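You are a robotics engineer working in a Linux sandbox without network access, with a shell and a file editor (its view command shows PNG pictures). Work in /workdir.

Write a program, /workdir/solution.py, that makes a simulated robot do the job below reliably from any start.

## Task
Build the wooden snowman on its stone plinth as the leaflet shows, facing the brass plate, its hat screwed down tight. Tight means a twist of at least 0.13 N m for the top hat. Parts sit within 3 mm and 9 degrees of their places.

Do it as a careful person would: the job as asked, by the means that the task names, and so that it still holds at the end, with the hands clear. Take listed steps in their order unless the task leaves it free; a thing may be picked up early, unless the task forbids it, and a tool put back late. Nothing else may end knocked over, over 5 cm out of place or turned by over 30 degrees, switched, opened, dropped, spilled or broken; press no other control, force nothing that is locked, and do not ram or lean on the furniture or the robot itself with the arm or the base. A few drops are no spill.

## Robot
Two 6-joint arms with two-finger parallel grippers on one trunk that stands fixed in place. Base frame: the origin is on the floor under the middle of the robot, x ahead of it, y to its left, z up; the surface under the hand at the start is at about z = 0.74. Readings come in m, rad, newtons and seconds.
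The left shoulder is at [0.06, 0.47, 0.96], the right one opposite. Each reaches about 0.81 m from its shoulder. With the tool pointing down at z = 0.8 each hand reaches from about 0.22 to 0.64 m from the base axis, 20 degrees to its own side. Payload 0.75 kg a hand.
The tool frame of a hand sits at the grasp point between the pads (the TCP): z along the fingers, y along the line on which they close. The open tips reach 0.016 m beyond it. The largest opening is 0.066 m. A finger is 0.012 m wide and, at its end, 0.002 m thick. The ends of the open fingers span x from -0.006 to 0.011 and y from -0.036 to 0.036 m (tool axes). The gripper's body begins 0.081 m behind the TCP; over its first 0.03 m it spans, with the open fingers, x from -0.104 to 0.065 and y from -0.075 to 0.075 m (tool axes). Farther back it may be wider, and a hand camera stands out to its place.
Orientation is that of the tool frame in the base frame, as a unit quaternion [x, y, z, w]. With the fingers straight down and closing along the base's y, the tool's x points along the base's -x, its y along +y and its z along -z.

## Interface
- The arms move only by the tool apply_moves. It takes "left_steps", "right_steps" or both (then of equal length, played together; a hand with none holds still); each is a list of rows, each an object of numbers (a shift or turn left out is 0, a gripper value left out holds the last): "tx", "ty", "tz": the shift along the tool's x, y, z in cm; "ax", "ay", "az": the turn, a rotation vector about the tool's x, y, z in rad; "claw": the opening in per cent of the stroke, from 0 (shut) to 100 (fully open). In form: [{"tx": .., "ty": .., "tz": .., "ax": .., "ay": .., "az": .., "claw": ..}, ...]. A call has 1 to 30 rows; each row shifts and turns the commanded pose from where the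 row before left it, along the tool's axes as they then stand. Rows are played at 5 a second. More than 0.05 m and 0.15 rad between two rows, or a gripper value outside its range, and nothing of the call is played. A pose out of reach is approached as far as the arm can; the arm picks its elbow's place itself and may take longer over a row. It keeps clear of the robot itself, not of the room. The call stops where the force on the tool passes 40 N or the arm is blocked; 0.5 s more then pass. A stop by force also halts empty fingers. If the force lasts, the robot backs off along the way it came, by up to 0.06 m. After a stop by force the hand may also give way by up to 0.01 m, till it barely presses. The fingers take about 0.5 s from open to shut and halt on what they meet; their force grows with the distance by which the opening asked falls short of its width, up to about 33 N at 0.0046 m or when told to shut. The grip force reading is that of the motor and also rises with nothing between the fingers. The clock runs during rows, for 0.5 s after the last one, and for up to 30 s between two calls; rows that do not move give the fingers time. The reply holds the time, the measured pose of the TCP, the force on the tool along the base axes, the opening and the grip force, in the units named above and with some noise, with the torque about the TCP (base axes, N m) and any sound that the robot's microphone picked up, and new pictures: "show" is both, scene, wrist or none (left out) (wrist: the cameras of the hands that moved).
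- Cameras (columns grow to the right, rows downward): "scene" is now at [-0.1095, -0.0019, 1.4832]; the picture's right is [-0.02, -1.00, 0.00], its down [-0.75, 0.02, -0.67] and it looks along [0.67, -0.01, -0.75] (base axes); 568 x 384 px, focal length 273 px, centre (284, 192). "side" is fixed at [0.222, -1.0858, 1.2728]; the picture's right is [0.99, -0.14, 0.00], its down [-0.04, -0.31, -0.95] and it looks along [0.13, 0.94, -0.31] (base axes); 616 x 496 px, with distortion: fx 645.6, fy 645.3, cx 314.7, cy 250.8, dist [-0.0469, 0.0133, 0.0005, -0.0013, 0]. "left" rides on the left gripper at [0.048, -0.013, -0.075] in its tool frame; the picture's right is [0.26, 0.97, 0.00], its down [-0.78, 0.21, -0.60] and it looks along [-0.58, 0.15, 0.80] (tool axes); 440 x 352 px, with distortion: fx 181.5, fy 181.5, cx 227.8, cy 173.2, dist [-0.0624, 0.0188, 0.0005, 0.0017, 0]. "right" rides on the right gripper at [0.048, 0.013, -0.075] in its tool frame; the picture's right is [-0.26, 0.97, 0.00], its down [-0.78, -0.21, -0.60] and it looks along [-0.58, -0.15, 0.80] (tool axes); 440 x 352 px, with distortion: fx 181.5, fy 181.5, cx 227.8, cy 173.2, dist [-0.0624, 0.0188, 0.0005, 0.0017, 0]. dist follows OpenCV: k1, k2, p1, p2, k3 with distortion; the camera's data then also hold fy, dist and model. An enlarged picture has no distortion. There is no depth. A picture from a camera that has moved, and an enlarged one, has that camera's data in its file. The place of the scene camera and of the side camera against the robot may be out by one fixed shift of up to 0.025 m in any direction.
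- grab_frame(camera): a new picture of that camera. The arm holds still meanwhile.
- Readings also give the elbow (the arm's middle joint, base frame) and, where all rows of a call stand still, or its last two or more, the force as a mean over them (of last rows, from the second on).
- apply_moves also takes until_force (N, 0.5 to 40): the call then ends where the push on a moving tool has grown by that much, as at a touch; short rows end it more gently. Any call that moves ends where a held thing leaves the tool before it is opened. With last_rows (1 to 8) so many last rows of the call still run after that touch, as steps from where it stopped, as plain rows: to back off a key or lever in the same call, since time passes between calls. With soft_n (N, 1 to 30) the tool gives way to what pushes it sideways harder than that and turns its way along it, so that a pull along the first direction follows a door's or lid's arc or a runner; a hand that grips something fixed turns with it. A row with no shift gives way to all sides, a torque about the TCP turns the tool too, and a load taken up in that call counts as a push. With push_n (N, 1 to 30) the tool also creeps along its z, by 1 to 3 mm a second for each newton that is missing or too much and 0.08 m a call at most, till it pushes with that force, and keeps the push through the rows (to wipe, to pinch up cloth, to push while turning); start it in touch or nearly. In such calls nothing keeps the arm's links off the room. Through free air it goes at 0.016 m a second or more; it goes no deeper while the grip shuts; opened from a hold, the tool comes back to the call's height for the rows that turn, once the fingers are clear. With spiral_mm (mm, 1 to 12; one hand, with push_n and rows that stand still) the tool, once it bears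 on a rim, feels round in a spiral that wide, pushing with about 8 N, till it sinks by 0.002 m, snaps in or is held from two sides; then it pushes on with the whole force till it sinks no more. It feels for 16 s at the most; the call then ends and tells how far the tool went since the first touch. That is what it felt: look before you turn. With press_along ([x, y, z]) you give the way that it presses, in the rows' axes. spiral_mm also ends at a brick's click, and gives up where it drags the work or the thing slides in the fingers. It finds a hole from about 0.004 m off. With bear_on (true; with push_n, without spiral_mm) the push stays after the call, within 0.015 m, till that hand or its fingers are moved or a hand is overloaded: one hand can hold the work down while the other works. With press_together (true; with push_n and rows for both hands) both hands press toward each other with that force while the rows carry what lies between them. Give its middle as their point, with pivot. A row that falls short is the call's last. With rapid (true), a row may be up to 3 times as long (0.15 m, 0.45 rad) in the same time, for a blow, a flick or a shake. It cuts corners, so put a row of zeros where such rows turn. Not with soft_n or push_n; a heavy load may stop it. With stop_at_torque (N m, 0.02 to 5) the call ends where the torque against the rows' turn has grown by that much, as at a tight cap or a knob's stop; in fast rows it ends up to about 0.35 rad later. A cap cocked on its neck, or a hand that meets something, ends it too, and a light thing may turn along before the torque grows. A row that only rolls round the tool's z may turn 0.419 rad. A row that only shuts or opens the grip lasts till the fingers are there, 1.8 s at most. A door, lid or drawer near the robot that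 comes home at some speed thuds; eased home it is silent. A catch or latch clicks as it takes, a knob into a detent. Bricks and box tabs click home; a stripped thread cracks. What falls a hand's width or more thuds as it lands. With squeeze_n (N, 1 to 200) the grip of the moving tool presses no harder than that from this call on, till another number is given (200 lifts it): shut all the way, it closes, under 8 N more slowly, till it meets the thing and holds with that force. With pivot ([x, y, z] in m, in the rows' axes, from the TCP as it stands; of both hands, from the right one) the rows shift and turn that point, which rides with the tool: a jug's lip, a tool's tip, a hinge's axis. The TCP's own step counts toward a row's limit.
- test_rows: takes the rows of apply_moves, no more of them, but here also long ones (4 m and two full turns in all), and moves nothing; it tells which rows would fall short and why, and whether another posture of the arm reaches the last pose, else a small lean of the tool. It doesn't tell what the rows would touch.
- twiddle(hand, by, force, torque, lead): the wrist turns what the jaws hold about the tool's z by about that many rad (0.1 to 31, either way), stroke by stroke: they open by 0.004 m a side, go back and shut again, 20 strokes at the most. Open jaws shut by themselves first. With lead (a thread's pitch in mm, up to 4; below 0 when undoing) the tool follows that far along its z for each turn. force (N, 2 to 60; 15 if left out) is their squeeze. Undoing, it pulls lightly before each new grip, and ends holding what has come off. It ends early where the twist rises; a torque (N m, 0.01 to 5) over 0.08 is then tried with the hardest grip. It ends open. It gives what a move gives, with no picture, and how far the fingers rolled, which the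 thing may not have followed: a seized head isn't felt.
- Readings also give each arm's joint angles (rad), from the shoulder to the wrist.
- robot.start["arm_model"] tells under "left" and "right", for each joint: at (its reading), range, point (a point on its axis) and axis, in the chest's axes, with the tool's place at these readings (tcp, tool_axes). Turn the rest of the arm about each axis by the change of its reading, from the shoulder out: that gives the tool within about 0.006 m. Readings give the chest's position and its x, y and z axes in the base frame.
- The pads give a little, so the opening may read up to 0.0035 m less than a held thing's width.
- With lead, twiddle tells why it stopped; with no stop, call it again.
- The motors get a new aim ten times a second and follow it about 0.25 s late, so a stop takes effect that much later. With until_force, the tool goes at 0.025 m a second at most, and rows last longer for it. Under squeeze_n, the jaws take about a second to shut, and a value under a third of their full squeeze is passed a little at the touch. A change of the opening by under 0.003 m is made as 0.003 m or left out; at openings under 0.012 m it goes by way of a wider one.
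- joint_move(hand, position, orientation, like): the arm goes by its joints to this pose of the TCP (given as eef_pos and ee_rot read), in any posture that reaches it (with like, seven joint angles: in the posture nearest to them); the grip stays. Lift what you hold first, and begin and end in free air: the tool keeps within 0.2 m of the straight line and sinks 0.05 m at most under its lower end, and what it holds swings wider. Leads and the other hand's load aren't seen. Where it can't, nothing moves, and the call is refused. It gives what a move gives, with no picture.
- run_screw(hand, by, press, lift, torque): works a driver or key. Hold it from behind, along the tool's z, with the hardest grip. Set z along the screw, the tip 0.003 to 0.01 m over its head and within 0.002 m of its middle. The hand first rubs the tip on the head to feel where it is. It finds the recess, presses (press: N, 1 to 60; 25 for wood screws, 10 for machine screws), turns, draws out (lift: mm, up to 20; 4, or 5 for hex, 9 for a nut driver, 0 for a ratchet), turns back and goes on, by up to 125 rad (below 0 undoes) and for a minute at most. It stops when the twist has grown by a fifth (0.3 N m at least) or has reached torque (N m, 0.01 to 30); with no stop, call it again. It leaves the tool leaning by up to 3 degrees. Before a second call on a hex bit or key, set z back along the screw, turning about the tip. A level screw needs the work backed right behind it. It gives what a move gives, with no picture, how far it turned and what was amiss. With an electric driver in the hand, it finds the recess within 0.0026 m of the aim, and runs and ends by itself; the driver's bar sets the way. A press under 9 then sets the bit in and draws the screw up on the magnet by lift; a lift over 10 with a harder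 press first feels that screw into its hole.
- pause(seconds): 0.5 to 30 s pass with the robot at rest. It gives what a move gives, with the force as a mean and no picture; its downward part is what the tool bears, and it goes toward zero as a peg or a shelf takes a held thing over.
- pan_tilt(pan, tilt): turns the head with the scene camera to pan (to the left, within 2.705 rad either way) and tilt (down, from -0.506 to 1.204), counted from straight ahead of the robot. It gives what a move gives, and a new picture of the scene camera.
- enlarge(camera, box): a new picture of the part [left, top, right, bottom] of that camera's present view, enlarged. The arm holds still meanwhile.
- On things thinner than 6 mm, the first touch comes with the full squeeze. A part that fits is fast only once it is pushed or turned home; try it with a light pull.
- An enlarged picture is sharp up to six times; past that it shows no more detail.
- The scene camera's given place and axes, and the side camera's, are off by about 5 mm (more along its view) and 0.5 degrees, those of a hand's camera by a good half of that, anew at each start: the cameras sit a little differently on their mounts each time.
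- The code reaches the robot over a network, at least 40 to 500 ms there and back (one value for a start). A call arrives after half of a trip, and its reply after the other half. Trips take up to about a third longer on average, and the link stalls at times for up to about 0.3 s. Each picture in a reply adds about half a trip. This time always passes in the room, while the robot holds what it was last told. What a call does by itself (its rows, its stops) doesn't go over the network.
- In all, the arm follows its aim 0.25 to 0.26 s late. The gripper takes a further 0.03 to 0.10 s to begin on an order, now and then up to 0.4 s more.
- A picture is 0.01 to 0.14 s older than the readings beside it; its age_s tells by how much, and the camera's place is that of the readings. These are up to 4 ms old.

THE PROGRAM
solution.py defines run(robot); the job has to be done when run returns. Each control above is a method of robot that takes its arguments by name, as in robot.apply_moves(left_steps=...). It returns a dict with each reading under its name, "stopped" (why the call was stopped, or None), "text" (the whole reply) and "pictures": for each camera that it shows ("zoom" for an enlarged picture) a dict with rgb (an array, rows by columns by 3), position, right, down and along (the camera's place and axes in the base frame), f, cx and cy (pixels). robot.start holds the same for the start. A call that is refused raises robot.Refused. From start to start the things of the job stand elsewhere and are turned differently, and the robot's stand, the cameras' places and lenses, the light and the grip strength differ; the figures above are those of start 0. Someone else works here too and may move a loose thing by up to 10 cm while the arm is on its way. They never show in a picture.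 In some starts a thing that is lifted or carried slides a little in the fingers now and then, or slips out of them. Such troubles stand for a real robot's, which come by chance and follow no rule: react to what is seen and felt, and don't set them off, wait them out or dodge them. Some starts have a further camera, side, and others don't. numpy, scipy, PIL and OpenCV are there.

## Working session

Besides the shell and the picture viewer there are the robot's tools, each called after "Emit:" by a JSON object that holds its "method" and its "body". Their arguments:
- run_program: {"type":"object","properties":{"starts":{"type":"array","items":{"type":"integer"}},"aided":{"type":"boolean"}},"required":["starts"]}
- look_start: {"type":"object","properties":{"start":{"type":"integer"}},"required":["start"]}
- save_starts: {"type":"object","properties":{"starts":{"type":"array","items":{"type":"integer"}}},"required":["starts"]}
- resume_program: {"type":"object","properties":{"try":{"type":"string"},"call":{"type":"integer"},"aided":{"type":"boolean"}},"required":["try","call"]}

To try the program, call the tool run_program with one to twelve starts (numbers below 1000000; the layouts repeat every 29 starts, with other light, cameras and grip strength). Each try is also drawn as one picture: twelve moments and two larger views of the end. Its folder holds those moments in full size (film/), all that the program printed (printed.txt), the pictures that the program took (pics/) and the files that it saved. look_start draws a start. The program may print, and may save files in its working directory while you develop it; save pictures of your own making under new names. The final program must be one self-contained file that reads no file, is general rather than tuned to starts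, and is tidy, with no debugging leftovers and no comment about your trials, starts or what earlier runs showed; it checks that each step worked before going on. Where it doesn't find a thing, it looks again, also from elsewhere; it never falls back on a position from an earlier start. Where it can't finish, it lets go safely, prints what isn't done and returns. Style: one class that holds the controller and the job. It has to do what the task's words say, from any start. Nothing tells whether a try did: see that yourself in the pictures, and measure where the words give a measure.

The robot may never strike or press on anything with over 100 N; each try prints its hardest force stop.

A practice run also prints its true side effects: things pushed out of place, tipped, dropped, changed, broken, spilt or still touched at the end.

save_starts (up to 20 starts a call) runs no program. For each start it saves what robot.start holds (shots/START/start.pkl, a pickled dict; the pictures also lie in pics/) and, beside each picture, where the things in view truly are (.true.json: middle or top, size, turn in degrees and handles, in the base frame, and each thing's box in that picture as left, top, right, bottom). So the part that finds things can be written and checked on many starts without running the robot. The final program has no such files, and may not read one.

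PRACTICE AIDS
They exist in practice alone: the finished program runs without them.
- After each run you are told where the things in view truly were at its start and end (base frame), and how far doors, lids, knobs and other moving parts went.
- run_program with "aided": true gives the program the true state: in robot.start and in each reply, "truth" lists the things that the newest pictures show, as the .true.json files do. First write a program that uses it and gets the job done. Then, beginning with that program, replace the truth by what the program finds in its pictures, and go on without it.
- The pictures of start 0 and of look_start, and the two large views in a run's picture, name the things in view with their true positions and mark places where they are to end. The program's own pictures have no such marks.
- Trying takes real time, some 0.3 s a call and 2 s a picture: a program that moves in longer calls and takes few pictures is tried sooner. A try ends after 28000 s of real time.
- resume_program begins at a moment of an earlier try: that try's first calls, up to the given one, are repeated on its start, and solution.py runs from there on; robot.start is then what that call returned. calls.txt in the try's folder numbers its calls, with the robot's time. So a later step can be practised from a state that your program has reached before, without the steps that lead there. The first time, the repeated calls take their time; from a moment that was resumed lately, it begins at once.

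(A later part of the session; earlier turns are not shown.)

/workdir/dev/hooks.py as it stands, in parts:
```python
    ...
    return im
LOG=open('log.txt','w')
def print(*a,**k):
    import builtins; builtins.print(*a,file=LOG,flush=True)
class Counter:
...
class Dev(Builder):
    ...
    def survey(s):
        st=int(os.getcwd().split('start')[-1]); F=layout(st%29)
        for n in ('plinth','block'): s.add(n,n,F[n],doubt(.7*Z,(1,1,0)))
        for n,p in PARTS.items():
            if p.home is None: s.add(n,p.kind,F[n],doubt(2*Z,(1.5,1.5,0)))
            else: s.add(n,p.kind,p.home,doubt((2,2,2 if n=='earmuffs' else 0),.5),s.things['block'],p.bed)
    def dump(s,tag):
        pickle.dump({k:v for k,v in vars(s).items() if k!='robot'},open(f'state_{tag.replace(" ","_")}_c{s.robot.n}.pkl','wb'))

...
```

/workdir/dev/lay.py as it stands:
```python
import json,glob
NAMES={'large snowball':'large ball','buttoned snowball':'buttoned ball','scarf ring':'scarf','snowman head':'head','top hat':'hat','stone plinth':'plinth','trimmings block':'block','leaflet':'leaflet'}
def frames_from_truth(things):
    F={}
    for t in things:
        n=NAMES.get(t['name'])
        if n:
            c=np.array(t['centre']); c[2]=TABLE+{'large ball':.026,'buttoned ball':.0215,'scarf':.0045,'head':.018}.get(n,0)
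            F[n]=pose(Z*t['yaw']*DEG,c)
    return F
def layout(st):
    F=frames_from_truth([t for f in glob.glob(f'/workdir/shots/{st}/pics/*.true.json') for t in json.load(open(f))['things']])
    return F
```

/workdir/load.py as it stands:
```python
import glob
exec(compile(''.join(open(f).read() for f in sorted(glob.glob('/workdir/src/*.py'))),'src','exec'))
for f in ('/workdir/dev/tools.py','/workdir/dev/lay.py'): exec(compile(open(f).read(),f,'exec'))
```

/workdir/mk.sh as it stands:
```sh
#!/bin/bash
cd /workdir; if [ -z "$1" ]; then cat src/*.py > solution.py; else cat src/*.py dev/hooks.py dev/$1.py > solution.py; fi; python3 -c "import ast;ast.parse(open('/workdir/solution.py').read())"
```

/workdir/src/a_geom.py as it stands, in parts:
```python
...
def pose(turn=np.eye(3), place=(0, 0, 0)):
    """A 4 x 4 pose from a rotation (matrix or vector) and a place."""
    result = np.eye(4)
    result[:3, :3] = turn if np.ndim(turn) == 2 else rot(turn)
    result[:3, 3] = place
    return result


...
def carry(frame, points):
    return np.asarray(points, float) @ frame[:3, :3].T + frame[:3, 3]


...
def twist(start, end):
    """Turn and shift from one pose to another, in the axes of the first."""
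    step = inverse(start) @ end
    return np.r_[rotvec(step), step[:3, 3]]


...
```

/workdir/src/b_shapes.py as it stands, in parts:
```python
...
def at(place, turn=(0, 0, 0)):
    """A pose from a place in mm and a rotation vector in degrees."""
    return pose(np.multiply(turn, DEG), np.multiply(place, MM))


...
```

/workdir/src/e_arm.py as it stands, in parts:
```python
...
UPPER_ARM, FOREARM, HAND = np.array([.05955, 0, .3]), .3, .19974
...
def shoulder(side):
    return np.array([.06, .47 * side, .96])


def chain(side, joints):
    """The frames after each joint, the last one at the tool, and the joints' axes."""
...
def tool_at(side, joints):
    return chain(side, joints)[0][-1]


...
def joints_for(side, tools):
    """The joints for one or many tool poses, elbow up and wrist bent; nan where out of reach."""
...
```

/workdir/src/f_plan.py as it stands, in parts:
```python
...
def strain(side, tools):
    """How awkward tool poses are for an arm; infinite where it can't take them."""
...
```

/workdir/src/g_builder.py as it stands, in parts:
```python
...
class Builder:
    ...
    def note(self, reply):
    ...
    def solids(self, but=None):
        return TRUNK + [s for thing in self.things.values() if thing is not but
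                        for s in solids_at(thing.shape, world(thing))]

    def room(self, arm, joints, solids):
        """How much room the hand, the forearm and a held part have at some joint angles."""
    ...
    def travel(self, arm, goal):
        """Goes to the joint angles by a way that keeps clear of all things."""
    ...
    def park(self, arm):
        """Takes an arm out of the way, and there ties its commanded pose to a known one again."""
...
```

Emit:
{"method": "resume_program", "body": {"try": "013_start2", "call": 184, "aided": true}}

```text
start 2: the program ran to its end; ended at 539 s after 365 calls; force stops 0; side effects: snow nose is still touched; picture: runs/019_start2/film.png
truly, at the start (base frame, m): stone plinth middle [0.405, 0.121, 0.834], turned -94.0 degrees; large snowball middle [0.275, 0.191, 0.766], turned -101.0 degrees; buttoned snowball middle [0.369, 0.37, 0.762], turned 13.0 degrees; snowman head middle [0.474, 0.282, 0.758], turned 48.0 degrees; scarf ring middle [0.372, 0.294, 0.744], turned -160.0 degrees; earmuff band middle [0.362, -0.137, 0.783], turned -95.0 degrees; carrot nose middle [0.235, -0.092, 0.788], turned -95.0 degrees; mitten arm middle [0.314, -0.098, 0.784], turned -95.0 degrees; mitten arm middle [0.308, -0.168, 0.784], turned -95.0 degrees; toy broom middle [0.416, -0.108, 0.806], turned -95.0 degrees; tall fir tree middle [0.413, -0.177, 0.798], turned -95.0 degrees; top hat middle [0.54, 0.183, 0.756], turned -75.0 degrees; trimmings block middle [0.336, -0.135, 0.771], turned -95.0 degrees; leaflet middle [0.707, 0.136, 0.873], turned -92.0 degrees
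truly, at the end (base frame, m): stone plinth middle [0.405, 0.121, 0.834], turned -94.0 degrees; large snowball middle [0.419, 0.12, 0.798], turned -94.0 degrees; buttoned snowball middle [0.419, 0.12, 0.845], turned -94.0 degrees; snowman head middle [0.419, 0.121, 0.894], turned -98.0 degrees; scarf ring middle [0.419, 0.12, 0.871], turned -5.0 degrees; earmuff band middle [0.362, -0.138, 0.783], turned -95.0 degrees; carrot nose middle [0.373, 0.126, 0.896], turned -128.0 degrees; mitten arm middle [0.314, -0.099, 0.784], turned -95.0 degrees; mitten arm middle [0.308, -0.168, 0.784], turned -95.0 degrees; toy broom middle [0.416, -0.108, 0.806], turned -95.0 degrees; tall fir tree middle [0.413, -0.177, 0.798], turned -95.0 degrees; top hat middle [0.54, 0.183, 0.756], turned -75.0 degrees; trimmings block middle [0.336, -0.136, 0.771], turned -95.0 degrees; leaflet middle [0.707, 0.136, 0.873], turned -92.0 degrees
```

```bash
cd /workdir; grep -v -e '^  \[' -e 'joints off' runs/019_start2/log.txt | cut -c1-160 | head -60; grep -e '^  \[' runs/019_start2/log.txt | head -32 | cut -c1-170
```

```text
PLAN nose 4.463859537703381 right 90.00000000000001 0.012400000000000001
take off [ 0.38 -0.16  0.03] [ 0.68 -0.43 -1.26]
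take off [-0.02  0.05  0.14] [ 0.35 -0.19 -2.01]
take off [ 0.35 -0.05 -0.07] [ 0.22 -1.54 -1.71]
take off [ 0.36 -0.06 -0.01] [ 0.23 -1.21 -1.04]
width 0.0121 0.012400000000000001
draw 0.003 [-0.24 -0.12 -0.16 -0.23  0.14  2.43] [0.   0.   0.23 0.17 0.21 0.  ]
draw 0.007 [-0.22 -0.19 -0.05 -0.31  0.44  4.84] [0.   0.   0.16 0.06 0.16 0.  ]
draw 0.011 [ 0.39 -0.25 -0.11 -0.69 -0.    9.69] [0.   0.   0.09 0.24 0.11 0.  ]
draw 0.015 [ 0.26 -0.26 -0.1  -0.92  0.55 14.2 ] [ 0.    0.    0.13  0.19 -0.    0.  ]
in hand [-0.74 -0.17  0.04  0.18  0.25  0.38] 0.0112
steer 19.0 [-0.74  0.64  0.22  0.97  1.19 19.54] [-2. 14. -6. -2.  2.  5.]
steer 16.0 [ 0.02 -0.12  0.13  0.02  0.47 14.87] [-1. 14. -4.  6. -2.  0.]
steer 14.0 [-0.24 -0.15 -0.25 -0.11  0.16 13.81] [-2. 13. -4.  3.  1. -2.]
steer 7.0 [-0.07  0.12  0.01  0.17 -0.19  9.25] [-6. 17. -8. -6. -2.  7.]
steer 4.0 [-0.66  0.23  0.06 -1.1  -1.32  8.45] [-7. 17. -5.  3. -1. -1.]
steer 16.0 [-0.13 -0.53  0.18  5.86 -1.85 13.57] [  4. -29.  12.   3.  -6.  -4.]
steer 16.0 [-0.11 -0.57  0.3   6.37 -2.18 14.01] [  3. -20.   8.   5.  -4.  -5.]
steer 14.0 [ 0.14  0.22  0.47  3.38 -0.4  14.02] [ -3. -15.   4.  -4.  -1.  -1.]
steer 12.5 [-0.17  0.04  0.24  1.13  0.68 13.39] [ -2. -14.  -7.  -4.   3.   3.]
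steer 12.5 [ 0.24 -0.17 -0.16 -1.43  1.27 10.82] [-0. 16. -5.  5. -4. -3.]
steer 12.5 [ 0.17  0.2  -0.22 -1.81  0.37 12.2 ] [ 3. 15. -4. -7.  4. -0.]
steer 7.0 [-0.4   0.17 -0.43 -4.84  0.63  9.82] [-5. 22. -7. -4. -3.  1.]
steer 4.0 [-0.57  0.64 -0.18 -5.36 -0.35  9.81] [-8. 26. -8.  2. -6.  3.]
steer 16.0 [-0.01 -0.21 -0.15  0.07 -0.53 15.45] [  3. -17.   8.   1.  -5.  -4.]
steer 16.0 [ 0.02 -0.24  0.01  0.62  0.6  16.87] [ 2. 15. -7. -8. -3.  4.]
steer 14.0 [-0.16  0.02  0.03 -2.19  0.47 15.74] [-3. 16. -5. -2.  4. -0.]
steer 12.5 [ 0.19 -0.07 -0.37 -3.51  0.4  12.29] [-3. 16. -4.  3.  4. -2.]
steer 12.5 [-0.12  0.46 -0.2  -0.92 -0.12 13.16] [-2. 14.  5. -5.  2.  5.]
steer 12.5 [-0.08  0.38  0.19  0.52 -0.16 12.59] [-2. 14.  5. -3. -3.  4.]
steer 7.0 [-0.27  0.1   0.06 -1.15 -0.2   8.18] [-3. 15. -2.  4.  1. -5.]
steer 4.0 [-0.18  0.33 -0.05 -1.32 -1.07  8.15] [-7. 17. -6. -3. -2.  4.]
steer 16.0 [ 0.37 -0.25  0.33  4.51 -1.27 12.63] [  5. -26.  13.  10.  -1.  -9.]
steer 16.0 [ 0.38 -0.37  0.41  3.56 -1.36 14.12] [ -3. -17.   8.   7.   6.  -6.]
steer 14.0 [ 0.05  0.26  0.15  1.67 -0.12 14.32] [ -2. -15.  -5.  -5.   3.   0.]
steer 12.5 [-0.01  0.29 -0.1  -2.13  0.22 12.75] [-2. 15. -4. -4.  3.  3.]
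steer 12.5 [ 0.34 -0.39 -0.74 -3.87  0.35 11.84] [-2. 15.  5. -1.  0.  4.]
steer 12.5 [ 0.08  0.1   0.13 -0.4   0.74 12.63] [-2. 15.  4. -2. -1.  1.]
steer 7.0 [ 0.06 -0.07  0.22 -0.59  0.5   9.19] [ -5.  20. -10.   1.   6.  -5.]
steer 4.0 [-0.21  0.41  0.25 -0.76 -1.1   9.17] [-10.  21. -11.  -2.   7.   5.]
steer 16.0 [ 0.29 -0.17  0.42  5.15 -0.54 14.19] [  3. -22.   6.   5.   1.  -1.]
steer 16.0 [-0.18  0.21  0.29 -0.96  0.85 16.59] [ 3. 16. -5.  1. -4. -2.]
steer 14.0 [ 0.1  -0.3   0.02 -0.26 -0.06 14.69] [-3. 15. -5.  4.  4. -4.]
steer 7.0 [-0.02  0.25 -0.01  0.37 -0.92  9.25] [ -6.  14.  -7. -11.   5.  11.]
steer 4.0 [-0.5   0.77  0.03  0.23 -2.31  8.85] [-10.  14.  -6.  -7.   1.  16.]
steer 16.0 [-0.04  0.01  0.18  6.02 -1.83 13.45] [  5. -30.  13.   5.  -7.   3.]
steer 16.0 [ 0.34 -0.26  0.14  6.85 -2.09 12.91] [ -2. -20.   7.  -8.  -5.   8.]
steer 14.0 [-0.13 -0.22  0.06  2.94 -0.83 14.81] [ -3. -16.  -5.  -7.   2.   3.]
steer 12.5 [ 0.06 -0.16  0.12  2.02  0.1  12.85] [ -3. -14.  -6.  -7.  -3.   4.]
steer 12.5 [ 0.07 -0.18  0.13  1.04  0.62 12.11] [ -2. -13.  -6.  -5.  -3.   2.]
steer 12.5 [ 0.29  0.19  0.12 -0.24  0.39 11.75] [ 3. 15. -5. -3.  2. -2.]
steer 7.0 [ 0.1   0.28 -0.29 -6.01  0.85  9.36] [-6. 26. -8. -5.  8.  1.]
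steer 4.0 [-0.59  0.34 -0.57 -8.14  0.14  8.4 ] [-6. 26. -4. -2. -3. -2.]
steer 16.0 [ 0.18  0.03 -0.45 -2.47  0.11 14.53] [  4. -15.  10.  -1.  -5.   0.]
steer 16.0 [ 0.16 -0.01 -0.28 -3.05  0.4  16.61] [ 2. 16.  7. -8. -3.  4.]
steer 14.0 [-0.23  0.38 -0.18 -5.02  0.84 14.57] [-2. 17. -4. -1.  2.  0.]
steer 12.5 [ 0.42 -0.06 -0.55 -4.02  0.31 11.68] [-3. 15. -2.  1. -2. -1.]
steer 12.5 [-0.13 -0.02 -0.05 -0.29 -0.02 12.89] [-2. 14.  5. -4.  2.  1.]
steer 7.0 [-0.28  0.    0.22  0.66 -0.24  9.74] [ -5.  17. -10.  -2.   2.   0.]
steer 4.0 [-0.58  0.23  0.15  0.61 -1.06  9.69] [ -9.  19. -13.  -5.  -1.   7.]
  [95 c190] plinth:14/0.79 block:134/0.99 nose:24/1.00 [-0.02 -0.03  0.11 -0.37 -0.09 -0.19]
  [96 c192] block:145/0.94 nose:24/1.00 [ 0.16 -0.03  0.1  -1.77 -1.57 -1.18]
  [97 c194] block:144/0.88 nose:24/1.00 [ 0.06  0.09 -0.02 -0.2  -0.04 -0.23]
  [98 c196] block:136/0.85 nose:25/1.00 [ 0.04  0.05 -0.   -0.14 -0.04 -0.14]
  [99 c198] block:137/0.92 nose:26/0.88 [-0.02  0.02  0.02  0.1   0.11  0.02]
  [100 c200] block:141/0.91 nose:26/0.92 [ 0.01  0.02  0.01 -0.01 -0.13 -0.02]
  [101 c203] block:145/0.96 nose:17/0.76 [ 0.01  0.02 -0.   -0.02  0.03  0.02]
  [102 c205] block:144/0.97 nose:25/0.76 [ 0.    0.02  0.   -0.01 -0.05 -0.14]
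  [103 c207] block:154/0.92 nose:33/0.70 [-0.01  0.01 -0.   -0.01  0.03  0.06]
  [104 c209] block:147/0.95 nose:40/0.78 [ 0.    0.01 -0.   -0.   -0.01  0.14]
  [105 c212] block:139/0.96 nose:41/0.85 [ 0.02  0.03  0.    0.03 -0.03  0.06]
  [106 c216] plinth:72/0.90 button:22/0.77 scarf:17/0.82 head:66/0.97 nose:41/0.90 [ 0.01 -0.01  0.02 -0.02  0.03 -0.1 ]
  [107 c219] plinth:65/1.00 largeb:11/1.00 button:23/0.91 scarf:21/0.81 head:76/0.89 nose:45/0.87 [-0.41  0.1  -0.17 -0.46  2.35  0.9 ]
  [108 c219] scarf:26/0.81 head:92/0.84 nose:64/0.83 [-0.41  0.1  -0.17 -0.46  2.35  0.9 ]
  [109 c222] plinth:58/0.98 largeb:14/1.00 button:25/0.84 scarf:25/0.88 head:70/0.84 nose:45/0.87 [ 0.   -0.04  0.    0.02 -0.17 -0.32]
  [110 c222] plinth:12/0.75 scarf:24/0.79 head:71/0.93 nose:65/0.88 [ 0.   -0.04  0.    0.02 -0.17 -0.32]
  [111 c225] plinth:55/0.98 largeb:13/1.00 button:29/0.83 scarf:25/0.84 head:67/0.85 nose:45/0.87 [-0.02 -0.02 -0.03 -0.13 -0.08 -0.01]
  [112 c225] plinth:12/0.83 scarf:27/0.70 head:72/0.89 nose:62/0.89 [-0.02 -0.02 -0.03 -0.13 -0.08 -0.01]
  [113 c228] plinth:50/0.92 largeb:12/0.92 button:38/0.89 scarf:26/0.85 head:82/0.93 nose:38/0.84 [-0.    0.   -0.01  0.14  0.03 -0.04]
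  [114 c228] plinth:12/0.83 scarf:25/0.80 head:76/0.88 nose:62/0.84 [-0.    0.   -0.01  0.14  0.03 -0.04]
  [115 c231] plinth:41/0.98 largeb:12/1.00 button:41/0.98 scarf:30/0.83 head:83/0.96 nose:37/0.86 [ 0.01 -0.   -0.01 -0.07  0.25 -0.1 ]
  [116 c231] plinth:12/0.75 scarf:26/0.73 head:77/0.94 nose:65/0.86 [ 0.01 -0.   -0.01 -0.07  0.25 -0.1 ]
  [117 c234] plinth:58/0.98 largeb:17/1.00 button:28/0.75 scarf:25/0.84 head:77/0.95 nose:45/0.84 [ 0.02  0.    0.05 -0.04 -0.17  0.01]
  [118 c234] scarf:26/0.73 head:66/0.91 nose:67/0.90 [ 0.02  0.    0.05 -0.04 -0.17  0.01]
  [119 c237] plinth:59/0.97 largeb:19/0.95 button:28/0.86 scarf:25/0.80 head:81/0.98 nose:45/0.82 [-0.    0.01  0.04  0.2   0.03 -0.08]
  [120 c237] scarf:26/0.69 head:65/0.88 nose:73/0.84 [-0.    0.01  0.04  0.2   0.03 -0.08]
  [121 c240] plinth:58/0.98 largeb:18/0.94 button:26/0.96 scarf:25/0.80 head:76/0.89 nose:46/0.87 [ 0.01 -0.01 -0.   -0.03 -0.16  0.  ]
  [122 c240] plinth:10/0.90 scarf:26/0.73 head:75/0.89 nose:65/0.85 [ 0.01 -0.01 -0.   -0.03 -0.16  0.  ]
  [123 c243] plinth:52/0.96 largeb:15/1.00 button:28/0.75 scarf:28/0.79 head:73/0.92 nose:46/0.85 [-0.    0.01  0.01  0.14 -0.01 -0.06]
  [124 c243] plinth:12/0.92 scarf:25/0.76 head:73/0.90 nose:64/0.91 [-0.    0.01  0.01  0.14 -0.01 -0.06]
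  [125 c246] plinth:53/0.96 largeb:16/0.94 button:37/0.81 scarf:27/0.81 head:74/0.91 nose:44/0.82 [ 0.04 -0.03 -0.02 -0.29 -0.68 -0.01]
  [126 c246] plinth:12/0.83 scarf:26/0.81 head:77/0.90 nose:65/0.88 [ 0.04 -0.03 -0.02 -0.29 -0.68 -0.01]
```

```bash
cd /workdir; cat > dev/e9.py <<'E'
def run(robot):
    b=Dev(Counter(robot)); b.survey(); rng=np.random.default_rng(0); out=[]
    for arm in b.arms: b.park(arm)
    def jm(arm,q):
        T=tool_at(arm.side,q)
        r=b.note(b.robot.joint_move(hand=arm.name,position=T[:3,3].tolist(),orientation=Rotation.from_matrix(T[:3,:3]).as_quat().tolist(),like=np.insert(q,2,0).tolist())); arm.command=q; return r
    def rows(arm,q):
        st=twist(tool_at(arm.side,arm.command),tool_at(arm.side,q)); arm.command=q
        return b.note(b.robot.apply_moves(**{arm.name+'_steps':[dict(zip(('ax','ay','az','tx','ty','tz'),(st*(1,1,1,100,100,100)).tolist())),{}]}))
    for arm in b.arms:
        for pi,(p,lean) in enumerate([((.3,.3,1.0),0),((.45,.0,1.0),35)]):
            p=np.array(p)*(1,arm.side,1); tw=p-shoulder(arm.side)
            q0=joints_for(arm.side,pose(Z*np.arctan2(tw[1],tw[0]),p)@at((0,0,0),-lean*Y)@at((0,0,0),180*Y)); b.travel(arm,q0)
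            for mode,f in (('jm',jm),('rows',rows)):
                q=q0.copy(); jm(arm,q)
                for d in (1,-1,1):
                    L=[]
                    for k in range(7):
                        q=q+d*(rng.uniform(.002,.008,6)+(np.array([8,45,12,12,10,8])*1e-3 if k==0 else 0)); t0=b.robot.last['time']; r=f(arm,q); L.append((q-arm.joints)*1e3)
                    L=np.array(L); print(arm.name,pi,mode,d,'first',L[0].round(0),'mean',L[1:].mean(0).round(1),'sd',L[1:].std(0).round(1),round(r['time']-t0,2),r[arm.name+'_force'])
        b.park(arm)
E
./mk.sh e9
```

```text
(no output)
```

Emit:
{"method": "run_program", "body": {"starts": [2]}}

```text
start 2: the program ran to its end; ended at 214 s after 188 calls; force stops 0; side effects: none; picture: runs/020_start2/film.png
truly, at the start (base frame, m): stone plinth middle [0.405, 0.121, 0.834], turned -94.0 degrees; large snowball middle [0.275, 0.191, 0.766], turned -101.0 degrees; buttoned snowball middle [0.369, 0.37, 0.762], turned 13.0 degrees; snowman head middle [0.474, 0.282, 0.758], turned 48.0 degrees; scarf ring middle [0.372, 0.294, 0.744], turned -160.0 degrees; earmuff band middle [0.362, -0.137, 0.783], turned -95.0 degrees; carrot nose middle [0.235, -0.092, 0.788], turned -95.0 degrees; mitten arm middle [0.314, -0.098, 0.784], turned -95.0 degrees; mitten arm middle [0.308, -0.168, 0.784], turned -95.0 degrees; toy broom middle [0.416, -0.108, 0.806], turned -95.0 degrees; tall fir tree middle [0.413, -0.177, 0.798], turned -95.0 degrees; top hat middle [0.54, 0.183, 0.756], turned -75.0 degrees; trimmings block middle [0.336, -0.135, 0.771], turned -95.0 degrees; leaflet middle [0.707, 0.136, 0.873], turned -92.0 degrees
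truly, at the end (base frame, m): stone plinth middle [0.405, 0.121, 0.834], turned -94.0 degrees; large snowball middle [0.275, 0.191, 0.766], turned -101.0 degrees; buttoned snowball middle [0.369, 0.37, 0.762], turned 13.0 degrees; snowman head middle [0.474, 0.282, 0.758], turned 48.0 degrees; scarf ring middle [0.372, 0.294, 0.744], turned -160.0 degrees; earmuff band middle [0.362, -0.137, 0.783], turned -95.0 degrees; carrot nose middle [0.235, -0.092, 0.788], turned -95.0 degrees; mitten arm middle [0.314, -0.098, 0.784], turned -95.0 degrees; mitten arm middle [0.308, -0.168, 0.784], turned -95.0 degrees; toy broom middle [0.416, -0.108, 0.806], turned -95.0 degrees; tall fir tree middle [0.413, -0.177, 0.798], turned -95.0 degrees; top hat middle [0.54, 0.183, 0.756], turned -75.0 degrees; big white pom-pom middle [0.53, -0.457, 0.778], turned -90.0 degrees; big green pom-pom middle [0.53, -0.523, 0.778], turned -90.0 degrees; big red pom-pom middle [0.595, -0.457, 0.778], turned -90.0 degrees; big white pom-pom middle [0.595, -0.523, 0.778], turned -90.0 degrees
```

```bash
cd /workdir; grep -v -e '^  \[' -e 'joints off' runs/020_start2/log.txt | cut -c1-200
```

```text
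left 0 jm 1 first [2. 5. 0. 2. 8. 6.] mean [2.9 0.1 2.2 1.6 5.1 4.2] sd [2.1 1.5 1.8 2.4 1.3 1.3] 0.9 [2.3, -0.4, 4.9]
left 0 jm -1 first [ -3. -29. -12.  -3.  -4.  -5.] mean [ -1.9 -28.3 -13.9  -2.1  -4.6  -0.9] sd [1.  2.  1.7 0.9 3.  2.6] 0.8 [-0.6, -1.8, -7.6]
left 0 jm 1 first [3. 3. 1. 3. 6. 0.] mean [2.6 0.3 2.  1.3 5.6 3.2] sd [1.2 1.8 1.5 1.1 1.6 2. ] 0.9 [2.1, -0.7, 5.2]
left 0 rows 1 first [4. 2. 2. 2. 3. 4.] mean [ 2.7 -0.8  3.6  2.1  2.7  2. ] sd [1.2 1.5 1.7 1.3 1.8 2.8] 1.1 [2.2, -0.6, 4.7]
left 0 rows -1 first [ -1. -28. -10.  -5.  -4.   0.] mean [ -2.4 -27.7 -12.9  -0.7  -5.5  -1.6] sd [2.3 0.7 0.7 1.5 1.  2.6] 1.0 [-0.1, -0.8, -7.8]
left 0 rows 1 first [ 3. -1.  1. -1.  1.  1.] mean [ 2.1 -0.4  2.3  2.2  3.8  0.7] sd [2.  1.8 1.7 2.3 1.2 2.9] 1.1 [2.0, 0.5, 3.9]
left 1 jm 1 first [ 2. -5.  1.  2.  2.  0.] mean [ 2.5 -6.1  0.2  1.7  1.3  0.3] sd [0.8 1.3 1.8 2.3 2.1 1.5] 0.8 [2.6, -3.5, 4.9]
left 1 jm -1 first [ -2. -52. -13.  -5.  -8.   1.] mean [ -2.9 -49.3 -11.9  -0.7  -6.8  -0.8] sd [0.8 1.6 2.1 2.7 2.8 3.2] 0.9 [5.7, -7.3, -4.1]
left 1 jm 1 first [ 4. -7.  4.  1.  0.  5.] mean [ 1.7 -4.9 -1.5  3.5  3.2  1.4] sd [0.8 1.2 2.2 1.9 1.6 3.1] 0.9 [0.9, -0.3, 4.1]
left 1 rows 1 first [ 5. -8.  3. -3. -3.  6.] mean [ 2.3 -7.3 -0.4  2.1 -1.1  0.4] sd [0.7 0.9 3.4 1.1 2.4 2.7] 1.1 [-11.2, 14.6, -1.4]
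left 1 rows -1 first [ -3. -47. -17.  -4.  -4.  -7.] mean [ -2.7 -48.6 -12.4   0.5  -8.4  -3.9] sd [0.9 1.  1.7 2.4 2.  2.2] 1.1 [-1.8, 0.0, -8.2]
left 1 rows 1 first [ 4. -3. -8. -1.  4.  8.] mean [ 3.3 -4.6 -4.3 -0.4  2.5  6.2] sd [0.4 1.6 2.3 1.9 2.6 2.8] 1.1 [-2.3, 3.5, 2.7]
right 0 jm 1 first [5. 1. 1. 2. 6. 7.] mean [ 2.5 -2.   2.3  2.7  3.   2.7] sd [1.6 0.7 1.4 1.7 1.5 2.5] 0.8 [1.9, 0.8, 4.6]
right 0 jm -1 first [ -3. -25. -15.  -2.  -2.  -2.] mean [ -2.  -27.  -12.6  -2.5  -5.6  -0.9] sd [2.1 1.  1.  2.5 1.1 1.9] 0.8 [-0.9, 0.8, -7.4]
right 0 jm 1 first [4. 3. 0. 2. 5. 2.] mean [ 3.6 -0.3  1.3  1.6  3.7  4.4] sd [1.1 1.8 1.5 1.7 2.  3.8] 0.9 [2.3, 0.1, 3.3]
right 0 rows 1 first [ 1. -0. -2.  3.  1. -0.] mean [ 3.5 -1.8 -0.2  1.8  3.6  2.7] sd [2.7 1.8 0.8 3.  1.3 3.2] 1.1 [-0.4, -2.5, 1.0]
right 0 rows -1 first [ -5. -28. -14.   1.  -3.  -2.] mean [ -1.3 -27.7 -12.8  -3.4  -3.4   0.6] sd [1.4 1.7 1.6 1.8 2.5 2.4] 1.0 [-0.7, 2.2, -6.9]
right 0 rows 1 first [ 2.  5. -4.  1.  6.  5.] mean [2.3 0.8 0.7 1.7 3.9 4.4] sd [1.8 1.9 3.2 1.5 2.3 1.9] 1.1 [2.2, 0.1, 5.1]
right 1 jm 1 first [ 3. -4. -1.  5.  2.  2.] mean [ 2.8 -6.5 -1.9  2.6  1.   3.3] sd [1.4 1.3 1.3 2.8 1.6 3.7] 0.8 [2.8, 2.2, 5.1]
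right 1 jm -1 first [ -3. -49. -12.  -1.  -9.  -2.] mean [ -3.3 -47.  -12.6  -1.9  -5.3   0.3] sd [0.7 1.6 2.2 1.6 2.9 1.5] 0.9 [1.1, 1.7, -7.3]
right 1 jm 1 first [ 4. -4. -2.  1.  5. 10.] mean [ 2.6 -6.5 -2.7  2.8  0.4  1.4] sd [1.7 2.2 0.8 5.3 4.6 5.6] 0.9 [3.0, 3.2, 5.9]
right 1 rows 1 first [ 2. -9.  2.  1. -5.  6.] mean [ 3.1 -7.6  1.1 -0.4 -2.3  4.6] sd [1.  1.2 1.8 2.2 2.4 2.8] 1.1 [1.1, 1.7, 4.0]
right 1 rows -1 first [ -2. -47. -13.   1.  -7.  -2.] mean [ -3.9 -46.6 -12.4   0.3  -7.2  -3.9] sd [1.  1.6 3.  2.9 2.  3.1] 1.1 [-1.2, -1.7, -8.5]
right 1 rows 1 first [ 2. -8. -2.  3. -3.  4.] mean [ 2.2 -6.2 -2.   0.5  0.4  3.7] sd [0.5 1.9 2.6 1.3 2.3 3.2] 1.1 [2.4, 1.5, 4.0]
```

```bash
cd /workdir; cat > dev/e9.py <<'E'
def run(robot):
    b=Dev(Counter(robot)); b.survey(); rng=np.random.default_rng(int(os.getcwd().split('start')[-1])); out=[]
    for arm in b.arms: b.park(arm)
    def jm(arm,q):
        T=tool_at(arm.side,q)
        r=b.note(b.robot.joint_move(hand=arm.name,position=T[:3,3].tolist(),orientation=Rotation.from_matrix(T[:3,:3]).as_quat().tolist(),like=np.insert(q,2,0).tolist())); arm.command=q; return r
    def rows(arm,qs):
        R=[]
        for q in qs:
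            st=twist(tool_at(arm.side,arm.command),tool_at(arm.side,q)); arm.command=q; R.append(dict(zip(('ax','ay','az','tx','ty','tz'),(st*(1,1,1,100,100,100)).tolist())))
        return b.note(b.robot.apply_moves(**{arm.name+'_steps':R+[{}]}))
    for arm in b.arms:
        n=0
        while n<14:
            p=rng.uniform((.26,-.1,.9),(.52,.55,1.1))*(1,arm.side,1)
            if p[2]<1.03 and (arm.side<0 or p[1]<.4): continue
            tw=p-shoulder(arm.side); T=pose(Z*np.arctan2(tw[1],tw[0]),p)@at((0,0,0),(rng.uniform(-50,50),rng.uniform(-60,20),0))@at((0,0,0),Z*rng.uniform(-150,150))@at((0,0,0),180*Y)
            if not np.isfinite(strain(arm.side,T)): continue
            q0=joints_for(arm.side,T)
            if b.room(arm,q0,b.solids())<.04 or np.linalg.norm(T[:3,3]-HAND*T[:3,2]-shoulder(arm.side))>.585: continue
            try: b.travel(arm,q0)
            except Trouble as e: print(e); continue
            n+=1; jm(arm,q0); q=q0.copy(); d=rng.choice([-1,1],6)
            for rep in range(2):
                d=-d; big=np.array([12,62,25,18,18,12])*1e-3
                for k in range(3):
                    s=d*rng.uniform(.003,.009,6); qs=[q+d*big/2,q+d*big,q+d*big+s] if k==0 else [q+s]
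                    q=qs[-1]; r=rows(arm,qs); out.append((arm.side,k,d.copy(),q.copy(),arm.joints.copy(),r[arm.name+'_force'],r[arm.name+'_wrist_torque']))
        b.park(arm)
    pickle.dump(out,open('tests.pkl','wb'))
E
./mk.sh e9
```

```text
(no output)
```

Emit:
{"method": "run_program", "body": {"starts": [3,5], "aided": true}}

```text
start 3: the simulator could not run this start; take another

start 5: the simulator could not run this start; take another
```

```bash
cd /workdir; ls runs; ls runs/021* runs/022* 2>/dev/null; cat runs/021*/log.txt runs/021*/printed.txt 2>/dev/null| tail; free -m; df -h /workdir | tail -1
```

```text
002_start0
003_start0
004_start2
005_start2
006_start2
007_start0
008_start0
009_start2
010_start2
011_start2
012_start2
013_start2
014_start2
015_start2
016_start2
017_start2
018_start2
019_start2
020_start2
021_start3
021_start5
runs/021_start3:
log.txt
pics
printed.txt
solution.py

runs/021_start5:
log.txt
pics
printed.txt
solution.py
   joints off [-18   0   4  21  -2 -16] rows 17 sag [11  0 -3  0  1 10]
   joints off [-16  -5   7  10  -2 -12] rows 16 sag [10  3 -4 -6  1  7]
   joints off [-19   1   8  23  -5 -14] rows 19 sag [11 -1 -5  0  3  8]
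   joints off [-18   5   0  16   0 -15] rows 18 sag [ 11  -3   0 -10   0   9]
               total        used        free      shared  buff/cache   available
Mem:            3984         282        3773          13         105        3702
Swap:              0           0           0
/dev/vda        252G  1.8G   80G   3% /
```

```bash
cd /workdir; python3 - <<'E'
s=open('dev/hooks.py').read()
s=s.replace("LOG=open('log.txt','w')","LOG=open('log.txt','w')\nimport faulthandler; faulthandler.dump_traceback_later(LIMIT if 'LIMIT' in globals() else 1200,exit=True,file=LOG)")
open('dev/hooks.py','w').write(s)
s=open('dev/e9.py').read()
s=s.replace("while n<14:","for _ in range(400):\n            if n>=14: break").replace("b.solids())<.04","b.solids())<.035")
open('dev/e9.py','w').write(s)
E
./mk.sh e9
cat > /tmp/chk.py <<'E'
exec(open('/workdir/load.py').read())
rng=np.random.default_rng(0); n=0
for _ in range(400):
    p=rng.uniform((.26,-.1,.9),(.52,.55,1.1))*(1,-1,1)
    if p[2]<1.03: continue
    tw=p-shoulder(-1); T=pose(Z*np.arctan2(tw[1],tw[0]),p)@at((0,0,0),(rng.uniform(-50,50),rng.uniform(-60,20),0))@at((0,0,0),Z*rng.uniform(-150,150))@at((0,0,0),180*Y)
    n+=np.isfinite(strain(-1,T))
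print(n, .09-.05<.04)
E
timeout 60 python3 /tmp/chk.py
```

```text
111 True
```

```bash
cd /workdir; cat > dev/e10.py <<'E'
def run(robot):
    faulthandler.dump_traceback_later(5,exit=True,file=LOG)
    t=time.time(); n=0
    while time.time()-t<40 and n<2e8: n+=1
    print('not killed')
E
./mk.sh e10
```

```text
(no output)
```

Emit:
{"method": "run_program", "body": {"starts": [3], "aided": true}}

```text
start 3: the program crashed; ended at 0 s after 0 calls; force stops 0; side effects: none; picture: runs/022_start3/film.png
truly, at the start (base frame, m): stone plinth middle [0.304, 0.054, 0.834], turned -107.0 degrees; large snowball middle [0.369, 0.303, 0.766], turned 71.0 degrees; buttoned snowball middle [0.474, 0.246, 0.762], turned -30.0 degrees; snowman head middle [0.468, 0.166, 0.758], turned 30.0 degrees; scarf ring middle [0.332, 0.214, 0.744], turned -99.0 degrees; earmuff band middle [0.383, -0.178, 0.783], turned -106.0 degrees; carrot nose middle [0.267, -0.109, 0.788], turned -106.0 degrees; mitten arm middle [0.343, -0.13, 0.784], turned -106.0 degrees; mitten arm middle [0.324, -0.198, 0.784], turned -106.0 degrees; toy broom middle [0.442, -0.159, 0.806], turned -106.0 degrees; tall fir tree middle [0.425, -0.226, 0.798], turned -106.0 degrees; top hat middle [0.241, 0.249, 0.756], turned 83.0 degrees; trimmings block middle [0.358, -0.171, 0.771], turned -106.0 degrees; leaflet middle [0.625, -0.026, 0.873], turned -94.0 degrees; big white pom-pom middle [0.48, -0.507, 0.778], turned -90.0 degrees; big red pom-pom middle [0.545, -0.507, 0.778], turned -90.0 degrees
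truly, at the end (base frame, m): stone plinth middle [0.304, 0.054, 0.834], turned -107.0 degrees; large snowball middle [0.369, 0.303, 0.766], turned 71.0 degrees; buttoned snowball middle [0.474, 0.246, 0.762], turned -30.0 degrees; snowman head middle [0.468, 0.166, 0.758], turned 30.0 degrees; scarf ring middle [0.332, 0.214, 0.744], turned -99.0 degrees; earmuff band middle [0.383, -0.178, 0.783], turned -106.0 degrees; carrot nose middle [0.267, -0.109, 0.788], turned -106.0 degrees; mitten arm middle [0.343, -0.13, 0.784], turned -106.0 degrees; mitten arm middle [0.324, -0.198, 0.784], turned -106.0 degrees; toy broom middle [0.442, -0.159, 0.806], turned -106.0 degrees; tall fir tree middle [0.425, -0.226, 0.798], turned -106.0 degrees; top hat middle [0.241, 0.249, 0.756], turned 83.0 degrees; trimmings block middle [0.358, -0.171, 0.771], turned -106.0 degrees; leaflet middle [0.625, -0.026, 0.873], turned -94.0 degrees; big white pom-pom middle [0.48, -0.507, 0.778], turned -90.0 degrees; big red pom-pom middle [0.545, -0.507, 0.778], turned -90.0 degrees
```

```bash
cd /workdir; cat $(ls -d runs/* | tail -1)/log.txt; ./mk.sh e9
```

```text
Timeout (0:00:05)!
Thread 0x00007fddfaaaf780 (most recent call first):
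  File "solution.py", line 1141 in run
  File "<frozen runpy>", line 88 in _run_code
  File "<frozen runpy>", line 203 in _run_module_as_main
```

Emit:
{"method": "run_program", "body": {"starts": [3,5], "aided": true}}

```text
start 3: the program ran to its end; ended at 397 s after 236 calls; force stops 0; side effects: none; picture: runs/023_start3/film.png
truly, at the start (base frame, m): stone plinth middle [0.304, 0.054, 0.834], turned -107.0 degrees; large snowball middle [0.369, 0.303, 0.766], turned 71.0 degrees; buttoned snowball middle [0.474, 0.246, 0.762], turned -30.0 degrees; snowman head middle [0.468, 0.166, 0.758], turned 30.0 degrees; scarf ring middle [0.332, 0.214, 0.744], turned -99.0 degrees; earmuff band middle [0.383, -0.178, 0.783], turned -106.0 degrees; carrot nose middle [0.267, -0.109, 0.788], turned -106.0 degrees; mitten arm middle [0.343, -0.13, 0.784], turned -106.0 degrees; mitten arm middle [0.324, -0.198, 0.784], turned -106.0 degrees; toy broom middle [0.442, -0.159, 0.806], turned -106.0 degrees; tall fir tree middle [0.425, -0.226, 0.798], turned -106.0 degrees; top hat middle [0.241, 0.249, 0.756], turned 83.0 degrees; trimmings block middle [0.358, -0.171, 0.771], turned -106.0 degrees; leaflet middle [0.625, -0.026, 0.873], turned -94.0 degrees; big white pom-pom middle [0.48, -0.507, 0.778], turned -90.0 degrees; big red pom-pom middle [0.545, -0.507, 0.778], turned -90.0 degrees
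truly, at the end (base frame, m): stone plinth middle [0.304, 0.054, 0.834], turned -107.0 degrees; large snowball middle [0.369, 0.303, 0.766], turned 71.0 degrees; buttoned snowball middle [0.474, 0.246, 0.762], turned -30.0 degrees; snowman head middle [0.468, 0.166, 0.758], turned 30.0 degrees; scarf ring middle [0.332, 0.214, 0.744], turned -99.0 degrees; earmuff band middle [0.383, -0.178, 0.783], turned -106.0 degrees; carrot nose middle [0.267, -0.109, 0.788], turned -106.0 degrees; mitten arm middle [0.343, -0.13, 0.784], turned -106.0 degrees; mitten arm middle [0.324, -0.198, 0.784], turned -106.0 degrees; toy broom middle [0.442, -0.159, 0.806], turned -106.0 degrees; tall fir tree middle [0.425, -0.226, 0.798], turned -106.0 degrees; top hat middle [0.241, 0.249, 0.756], turned 83.0 degrees; big white pom-pom middle [0.48, -0.507, 0.778], turned -90.0 degrees; big green pom-pom middle [0.48, -0.573, 0.778], turned -90.0 degrees; big red pom-pom middle [0.545, -0.507, 0.778], turned -90.0 degrees; big white pom-pom middle [0.545, -0.573, 0.778], turned -90.0 degrees

start 5: the program ran to its end; ended at 479 s after 238 calls; force stops 0; side effects: none; picture: runs/023_start5/film.png
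truly, at the start (base frame, m): stone plinth middle [0.387, 0.125, 0.834], turned -82.0 degrees; large snowball middle [0.417, 0.283, 0.766], turned 93.0 degrees; buttoned snowball middle [0.265, 0.359, 0.762], turned -91.0 degrees; snowman head middle [0.532, 0.084, 0.758], turned 82.0 degrees; scarf ring middle [0.278, 0.287, 0.744], turned 105.0 degrees; earmuff band middle [0.363, -0.113, 0.783], turned -86.0 degrees; carrot nose middle [0.23, -0.088, 0.788], turned -86.0 degrees; mitten arm middle [0.309, -0.082, 0.784], turned -86.0 degrees; mitten arm middle [0.314, -0.152, 0.784], turned -86.0 degrees; toy broom middle [0.412, -0.075, 0.806], turned -86.0 degrees; tall fir tree middle [0.419, -0.144, 0.798], turned -86.0 degrees; top hat middle [0.58, 0.381, 0.756], turned -91.0 degrees; trimmings block middle [0.337, -0.115, 0.771], turned -86.0 degrees
truly, at the end (base frame, m): stone plinth middle [0.387, 0.125, 0.834], turned -82.0 degrees; large snowball middle [0.417, 0.283, 0.766], turned 93.0 degrees; buttoned snowball middle [0.265, 0.359, 0.762], turned -91.0 degrees; snowman head middle [0.532, 0.084, 0.758], turned 82.0 degrees; scarf ring middle [0.278, 0.287, 0.744], turned 105.0 degrees; earmuff band middle [0.363, -0.113, 0.783], turned -86.0 degrees; carrot nose middle [0.23, -0.088, 0.788], turned -86.0 degrees; mitten arm middle [0.309, -0.082, 0.784], turned -86.0 degrees; mitten arm middle [0.314, -0.152, 0.784], turned -86.0 degrees; toy broom middle [0.412, -0.075, 0.806], turned -86.0 degrees; tall fir tree middle [0.419, -0.144, 0.798], turned -86.0 degrees; top hat middle [0.58, 0.381, 0.756], turned -91.0 degrees; big white pom-pom middle [0.53, -0.457, 0.778], turned -90.0 degrees; big green pom-pom middle [0.53, -0.523, 0.778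], turned -90.0 degrees; big red pom-pom middle [0.595, -0.457, 0.778], turned -90.0 degrees; big white pom-pom middle [0.595, -0.523, 0.778], turned -90.0 degrees
```

```bash
cd /workdir; cat > t14.py <<'E'
exec(open('/workdir/load.py').read())
from scipy.optimize import least_squares
D=[]
for i,f in enumerate(sorted(glob.glob('runs/023*/tests.pkl'))): D+=[(i,)+r for r in pickle.load(open(f,'rb'))]
print(len(D))
def feats(side,q):
    F,A=chain(side,q); pts=np.array([carry(F[1],UPPER_ARM/2),F[2][:3,3],F[3][:3,3],F[6][:3,3],carry(F[6],(.1,0,0))]); own=[1,1,2,5,5]
    return np.array([[np.cross(A[j],p-F[j][:3,3])[2]*(j<=o) for p,o in zip(pts,own)] for j in range(6)])
Fe=np.array([feats(r[1],r[5]) for r in D]); d=np.array([r[3] for r in D]); L=np.array([r[4]-r[5] for r in D])*1e3; K=np.array([r[2] for r in D]); G=np.array([r[0]*2+(r[1]<0) for r in D])
for j in range(6):
    cols={0:[],1:[1,2,3,4],2:[2,3,4],3:[3,4],4:[3,4],5:[3,4]}[j]
    def res(p):
        s=Fe[:,j][:,cols]@p[2:]; return L[:,j]-s-d[:,j]*(p[0]+p[1]*np.abs(s))
    o=least_squares(res,np.r_[3,.5,np.ones(len(cols))*10],loss='soft_l1',f_scale=3); r=res(o.x)
    print(j,o.x.round(2),'sd',r.std().round(2),'k',[(r*d[:,j])[K==k].mean().round(1) for k in range(3)],'grp play',[(r*d[:,j])[G==g].mean().round(1) for g in range(4)],'grp sag',[r[G==g].mean().round(1) for g in range(4)])
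E
timeout 200 python3 t14.py
```

```text
336
0 [2.79 0.5 ] sd 1.8 k [np.float64(-0.0), np.float64(-0.2), np.float64(0.1)] grp play [np.float64(-0.2), np.float64(-0.2), np.float64(0.2), np.float64(0.1)] grp sag [np.float64(0.3), np.float64(-0.3), np.float64(-0.1), np.float64(-0.0)]
1 [ 7.14  0.5  17.01 28.59 15.14  0.99] sd 2.08 k [np.float64(0.0), np.float64(0.0), np.float64(0.0)] grp play [np.float64(-0.9), np.float64(-0.5), np.float64(0.6), np.float64(0.8)] grp sag [np.float64(0.1), np.float64(0.4), np.float64(-0.2), np.float64(-0.4)]
2 [ 4.88  0.31 14.02  3.75  3.22] sd 2.74 k [np.float64(0.0), np.float64(-0.2), np.float64(0.0)] grp play [np.float64(0.1), np.float64(0.4), np.float64(-0.6), np.float64(-0.1)] grp sag [np.float64(0.4), np.float64(-0.2), np.float64(0.2), np.float64(-0.2)]
3 [ 2.6  -0.08 43.73 -7.36] sd 3.04 k [np.float64(-0.0), np.float64(0.0), np.float64(-0.0)] grp play [np.float64(0.3), np.float64(0.1), np.float64(-0.4), np.float64(-0.2)] grp sag [np.float64(-0.4), np.float64(0.7), np.float64(-0.0), np.float64(-0.8)]
4 [  3.91   0.07  39.21 -10.26] sd 2.9 k [np.float64(0.3), np.float64(-0.2), np.float64(-0.3)] grp play [np.float64(0.3), np.float64(-0.6), np.float64(0.4), np.float64(-0.3)] grp sag [np.float64(-0.3), np.float64(0.4), np.float64(-0.3), np.float64(0.1)]
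5 [  2.23  -0.16  20.7  -19.5 ] sd 3.57 k [np.float64(0.2), np.float64(-0.1), np.float64(-0.1)] grp play [np.float64(-0.1), np.float64(0.1), np.float64(0.1), np.float64(-0.2)] grp sag [np.float64(0.4), np.float64(-0.1), np.float64(0.1), np.float64(0.7)]
```

```bash
cd /workdir; cat >> t14.py <<'E'
def model(p):
    m=Fe[:,:,1]*p[0]+Fe[:,:,2]*p[1]+Fe[:,:,3]*p[2]+(Fe[:,:,4]-Fe[:,:,3])*p[3]
    s=m*np.r_[0,1,p[4],p[5],p[5],p[5]]
    return s+d*(p[6:12]+np.array([0,p[12],p[13],0,0,0])*np.abs(s))
o=least_squares(lambda p:((L-model(p))*[1,2,1.5,1,1,1]).ravel(),[17,28,16,-3,.5,2,3,7,5,3,4,2,.5,.3],loss='soft_l1',f_scale=4); print(o.x.round(2),(L-model(o.x)).std(0))
E
timeout 200 python3 t14.py | tail -2
```

```text
5 [  2.23  -0.16  20.7  -19.5 ] sd 3.57 k [np.float64(0.2), np.float64(-0.1), np.float64(-0.1)] grp play [np.float64(-0.1), np.float64(0.1), np.float64(0.1), np.float64(-0.2)] grp sag [np.float64(0.4), np.float64(-0.1), np.float64(0.1), np.float64(0.7)]
[16.23 31.05 13.79 -3.03  0.46  2.55  2.78  7.16  4.93  2.33  3.99  2.14  0.5   0.3 ] [1.7957 2.0893 2.7543 3.0513 2.9179 3.6008]
```

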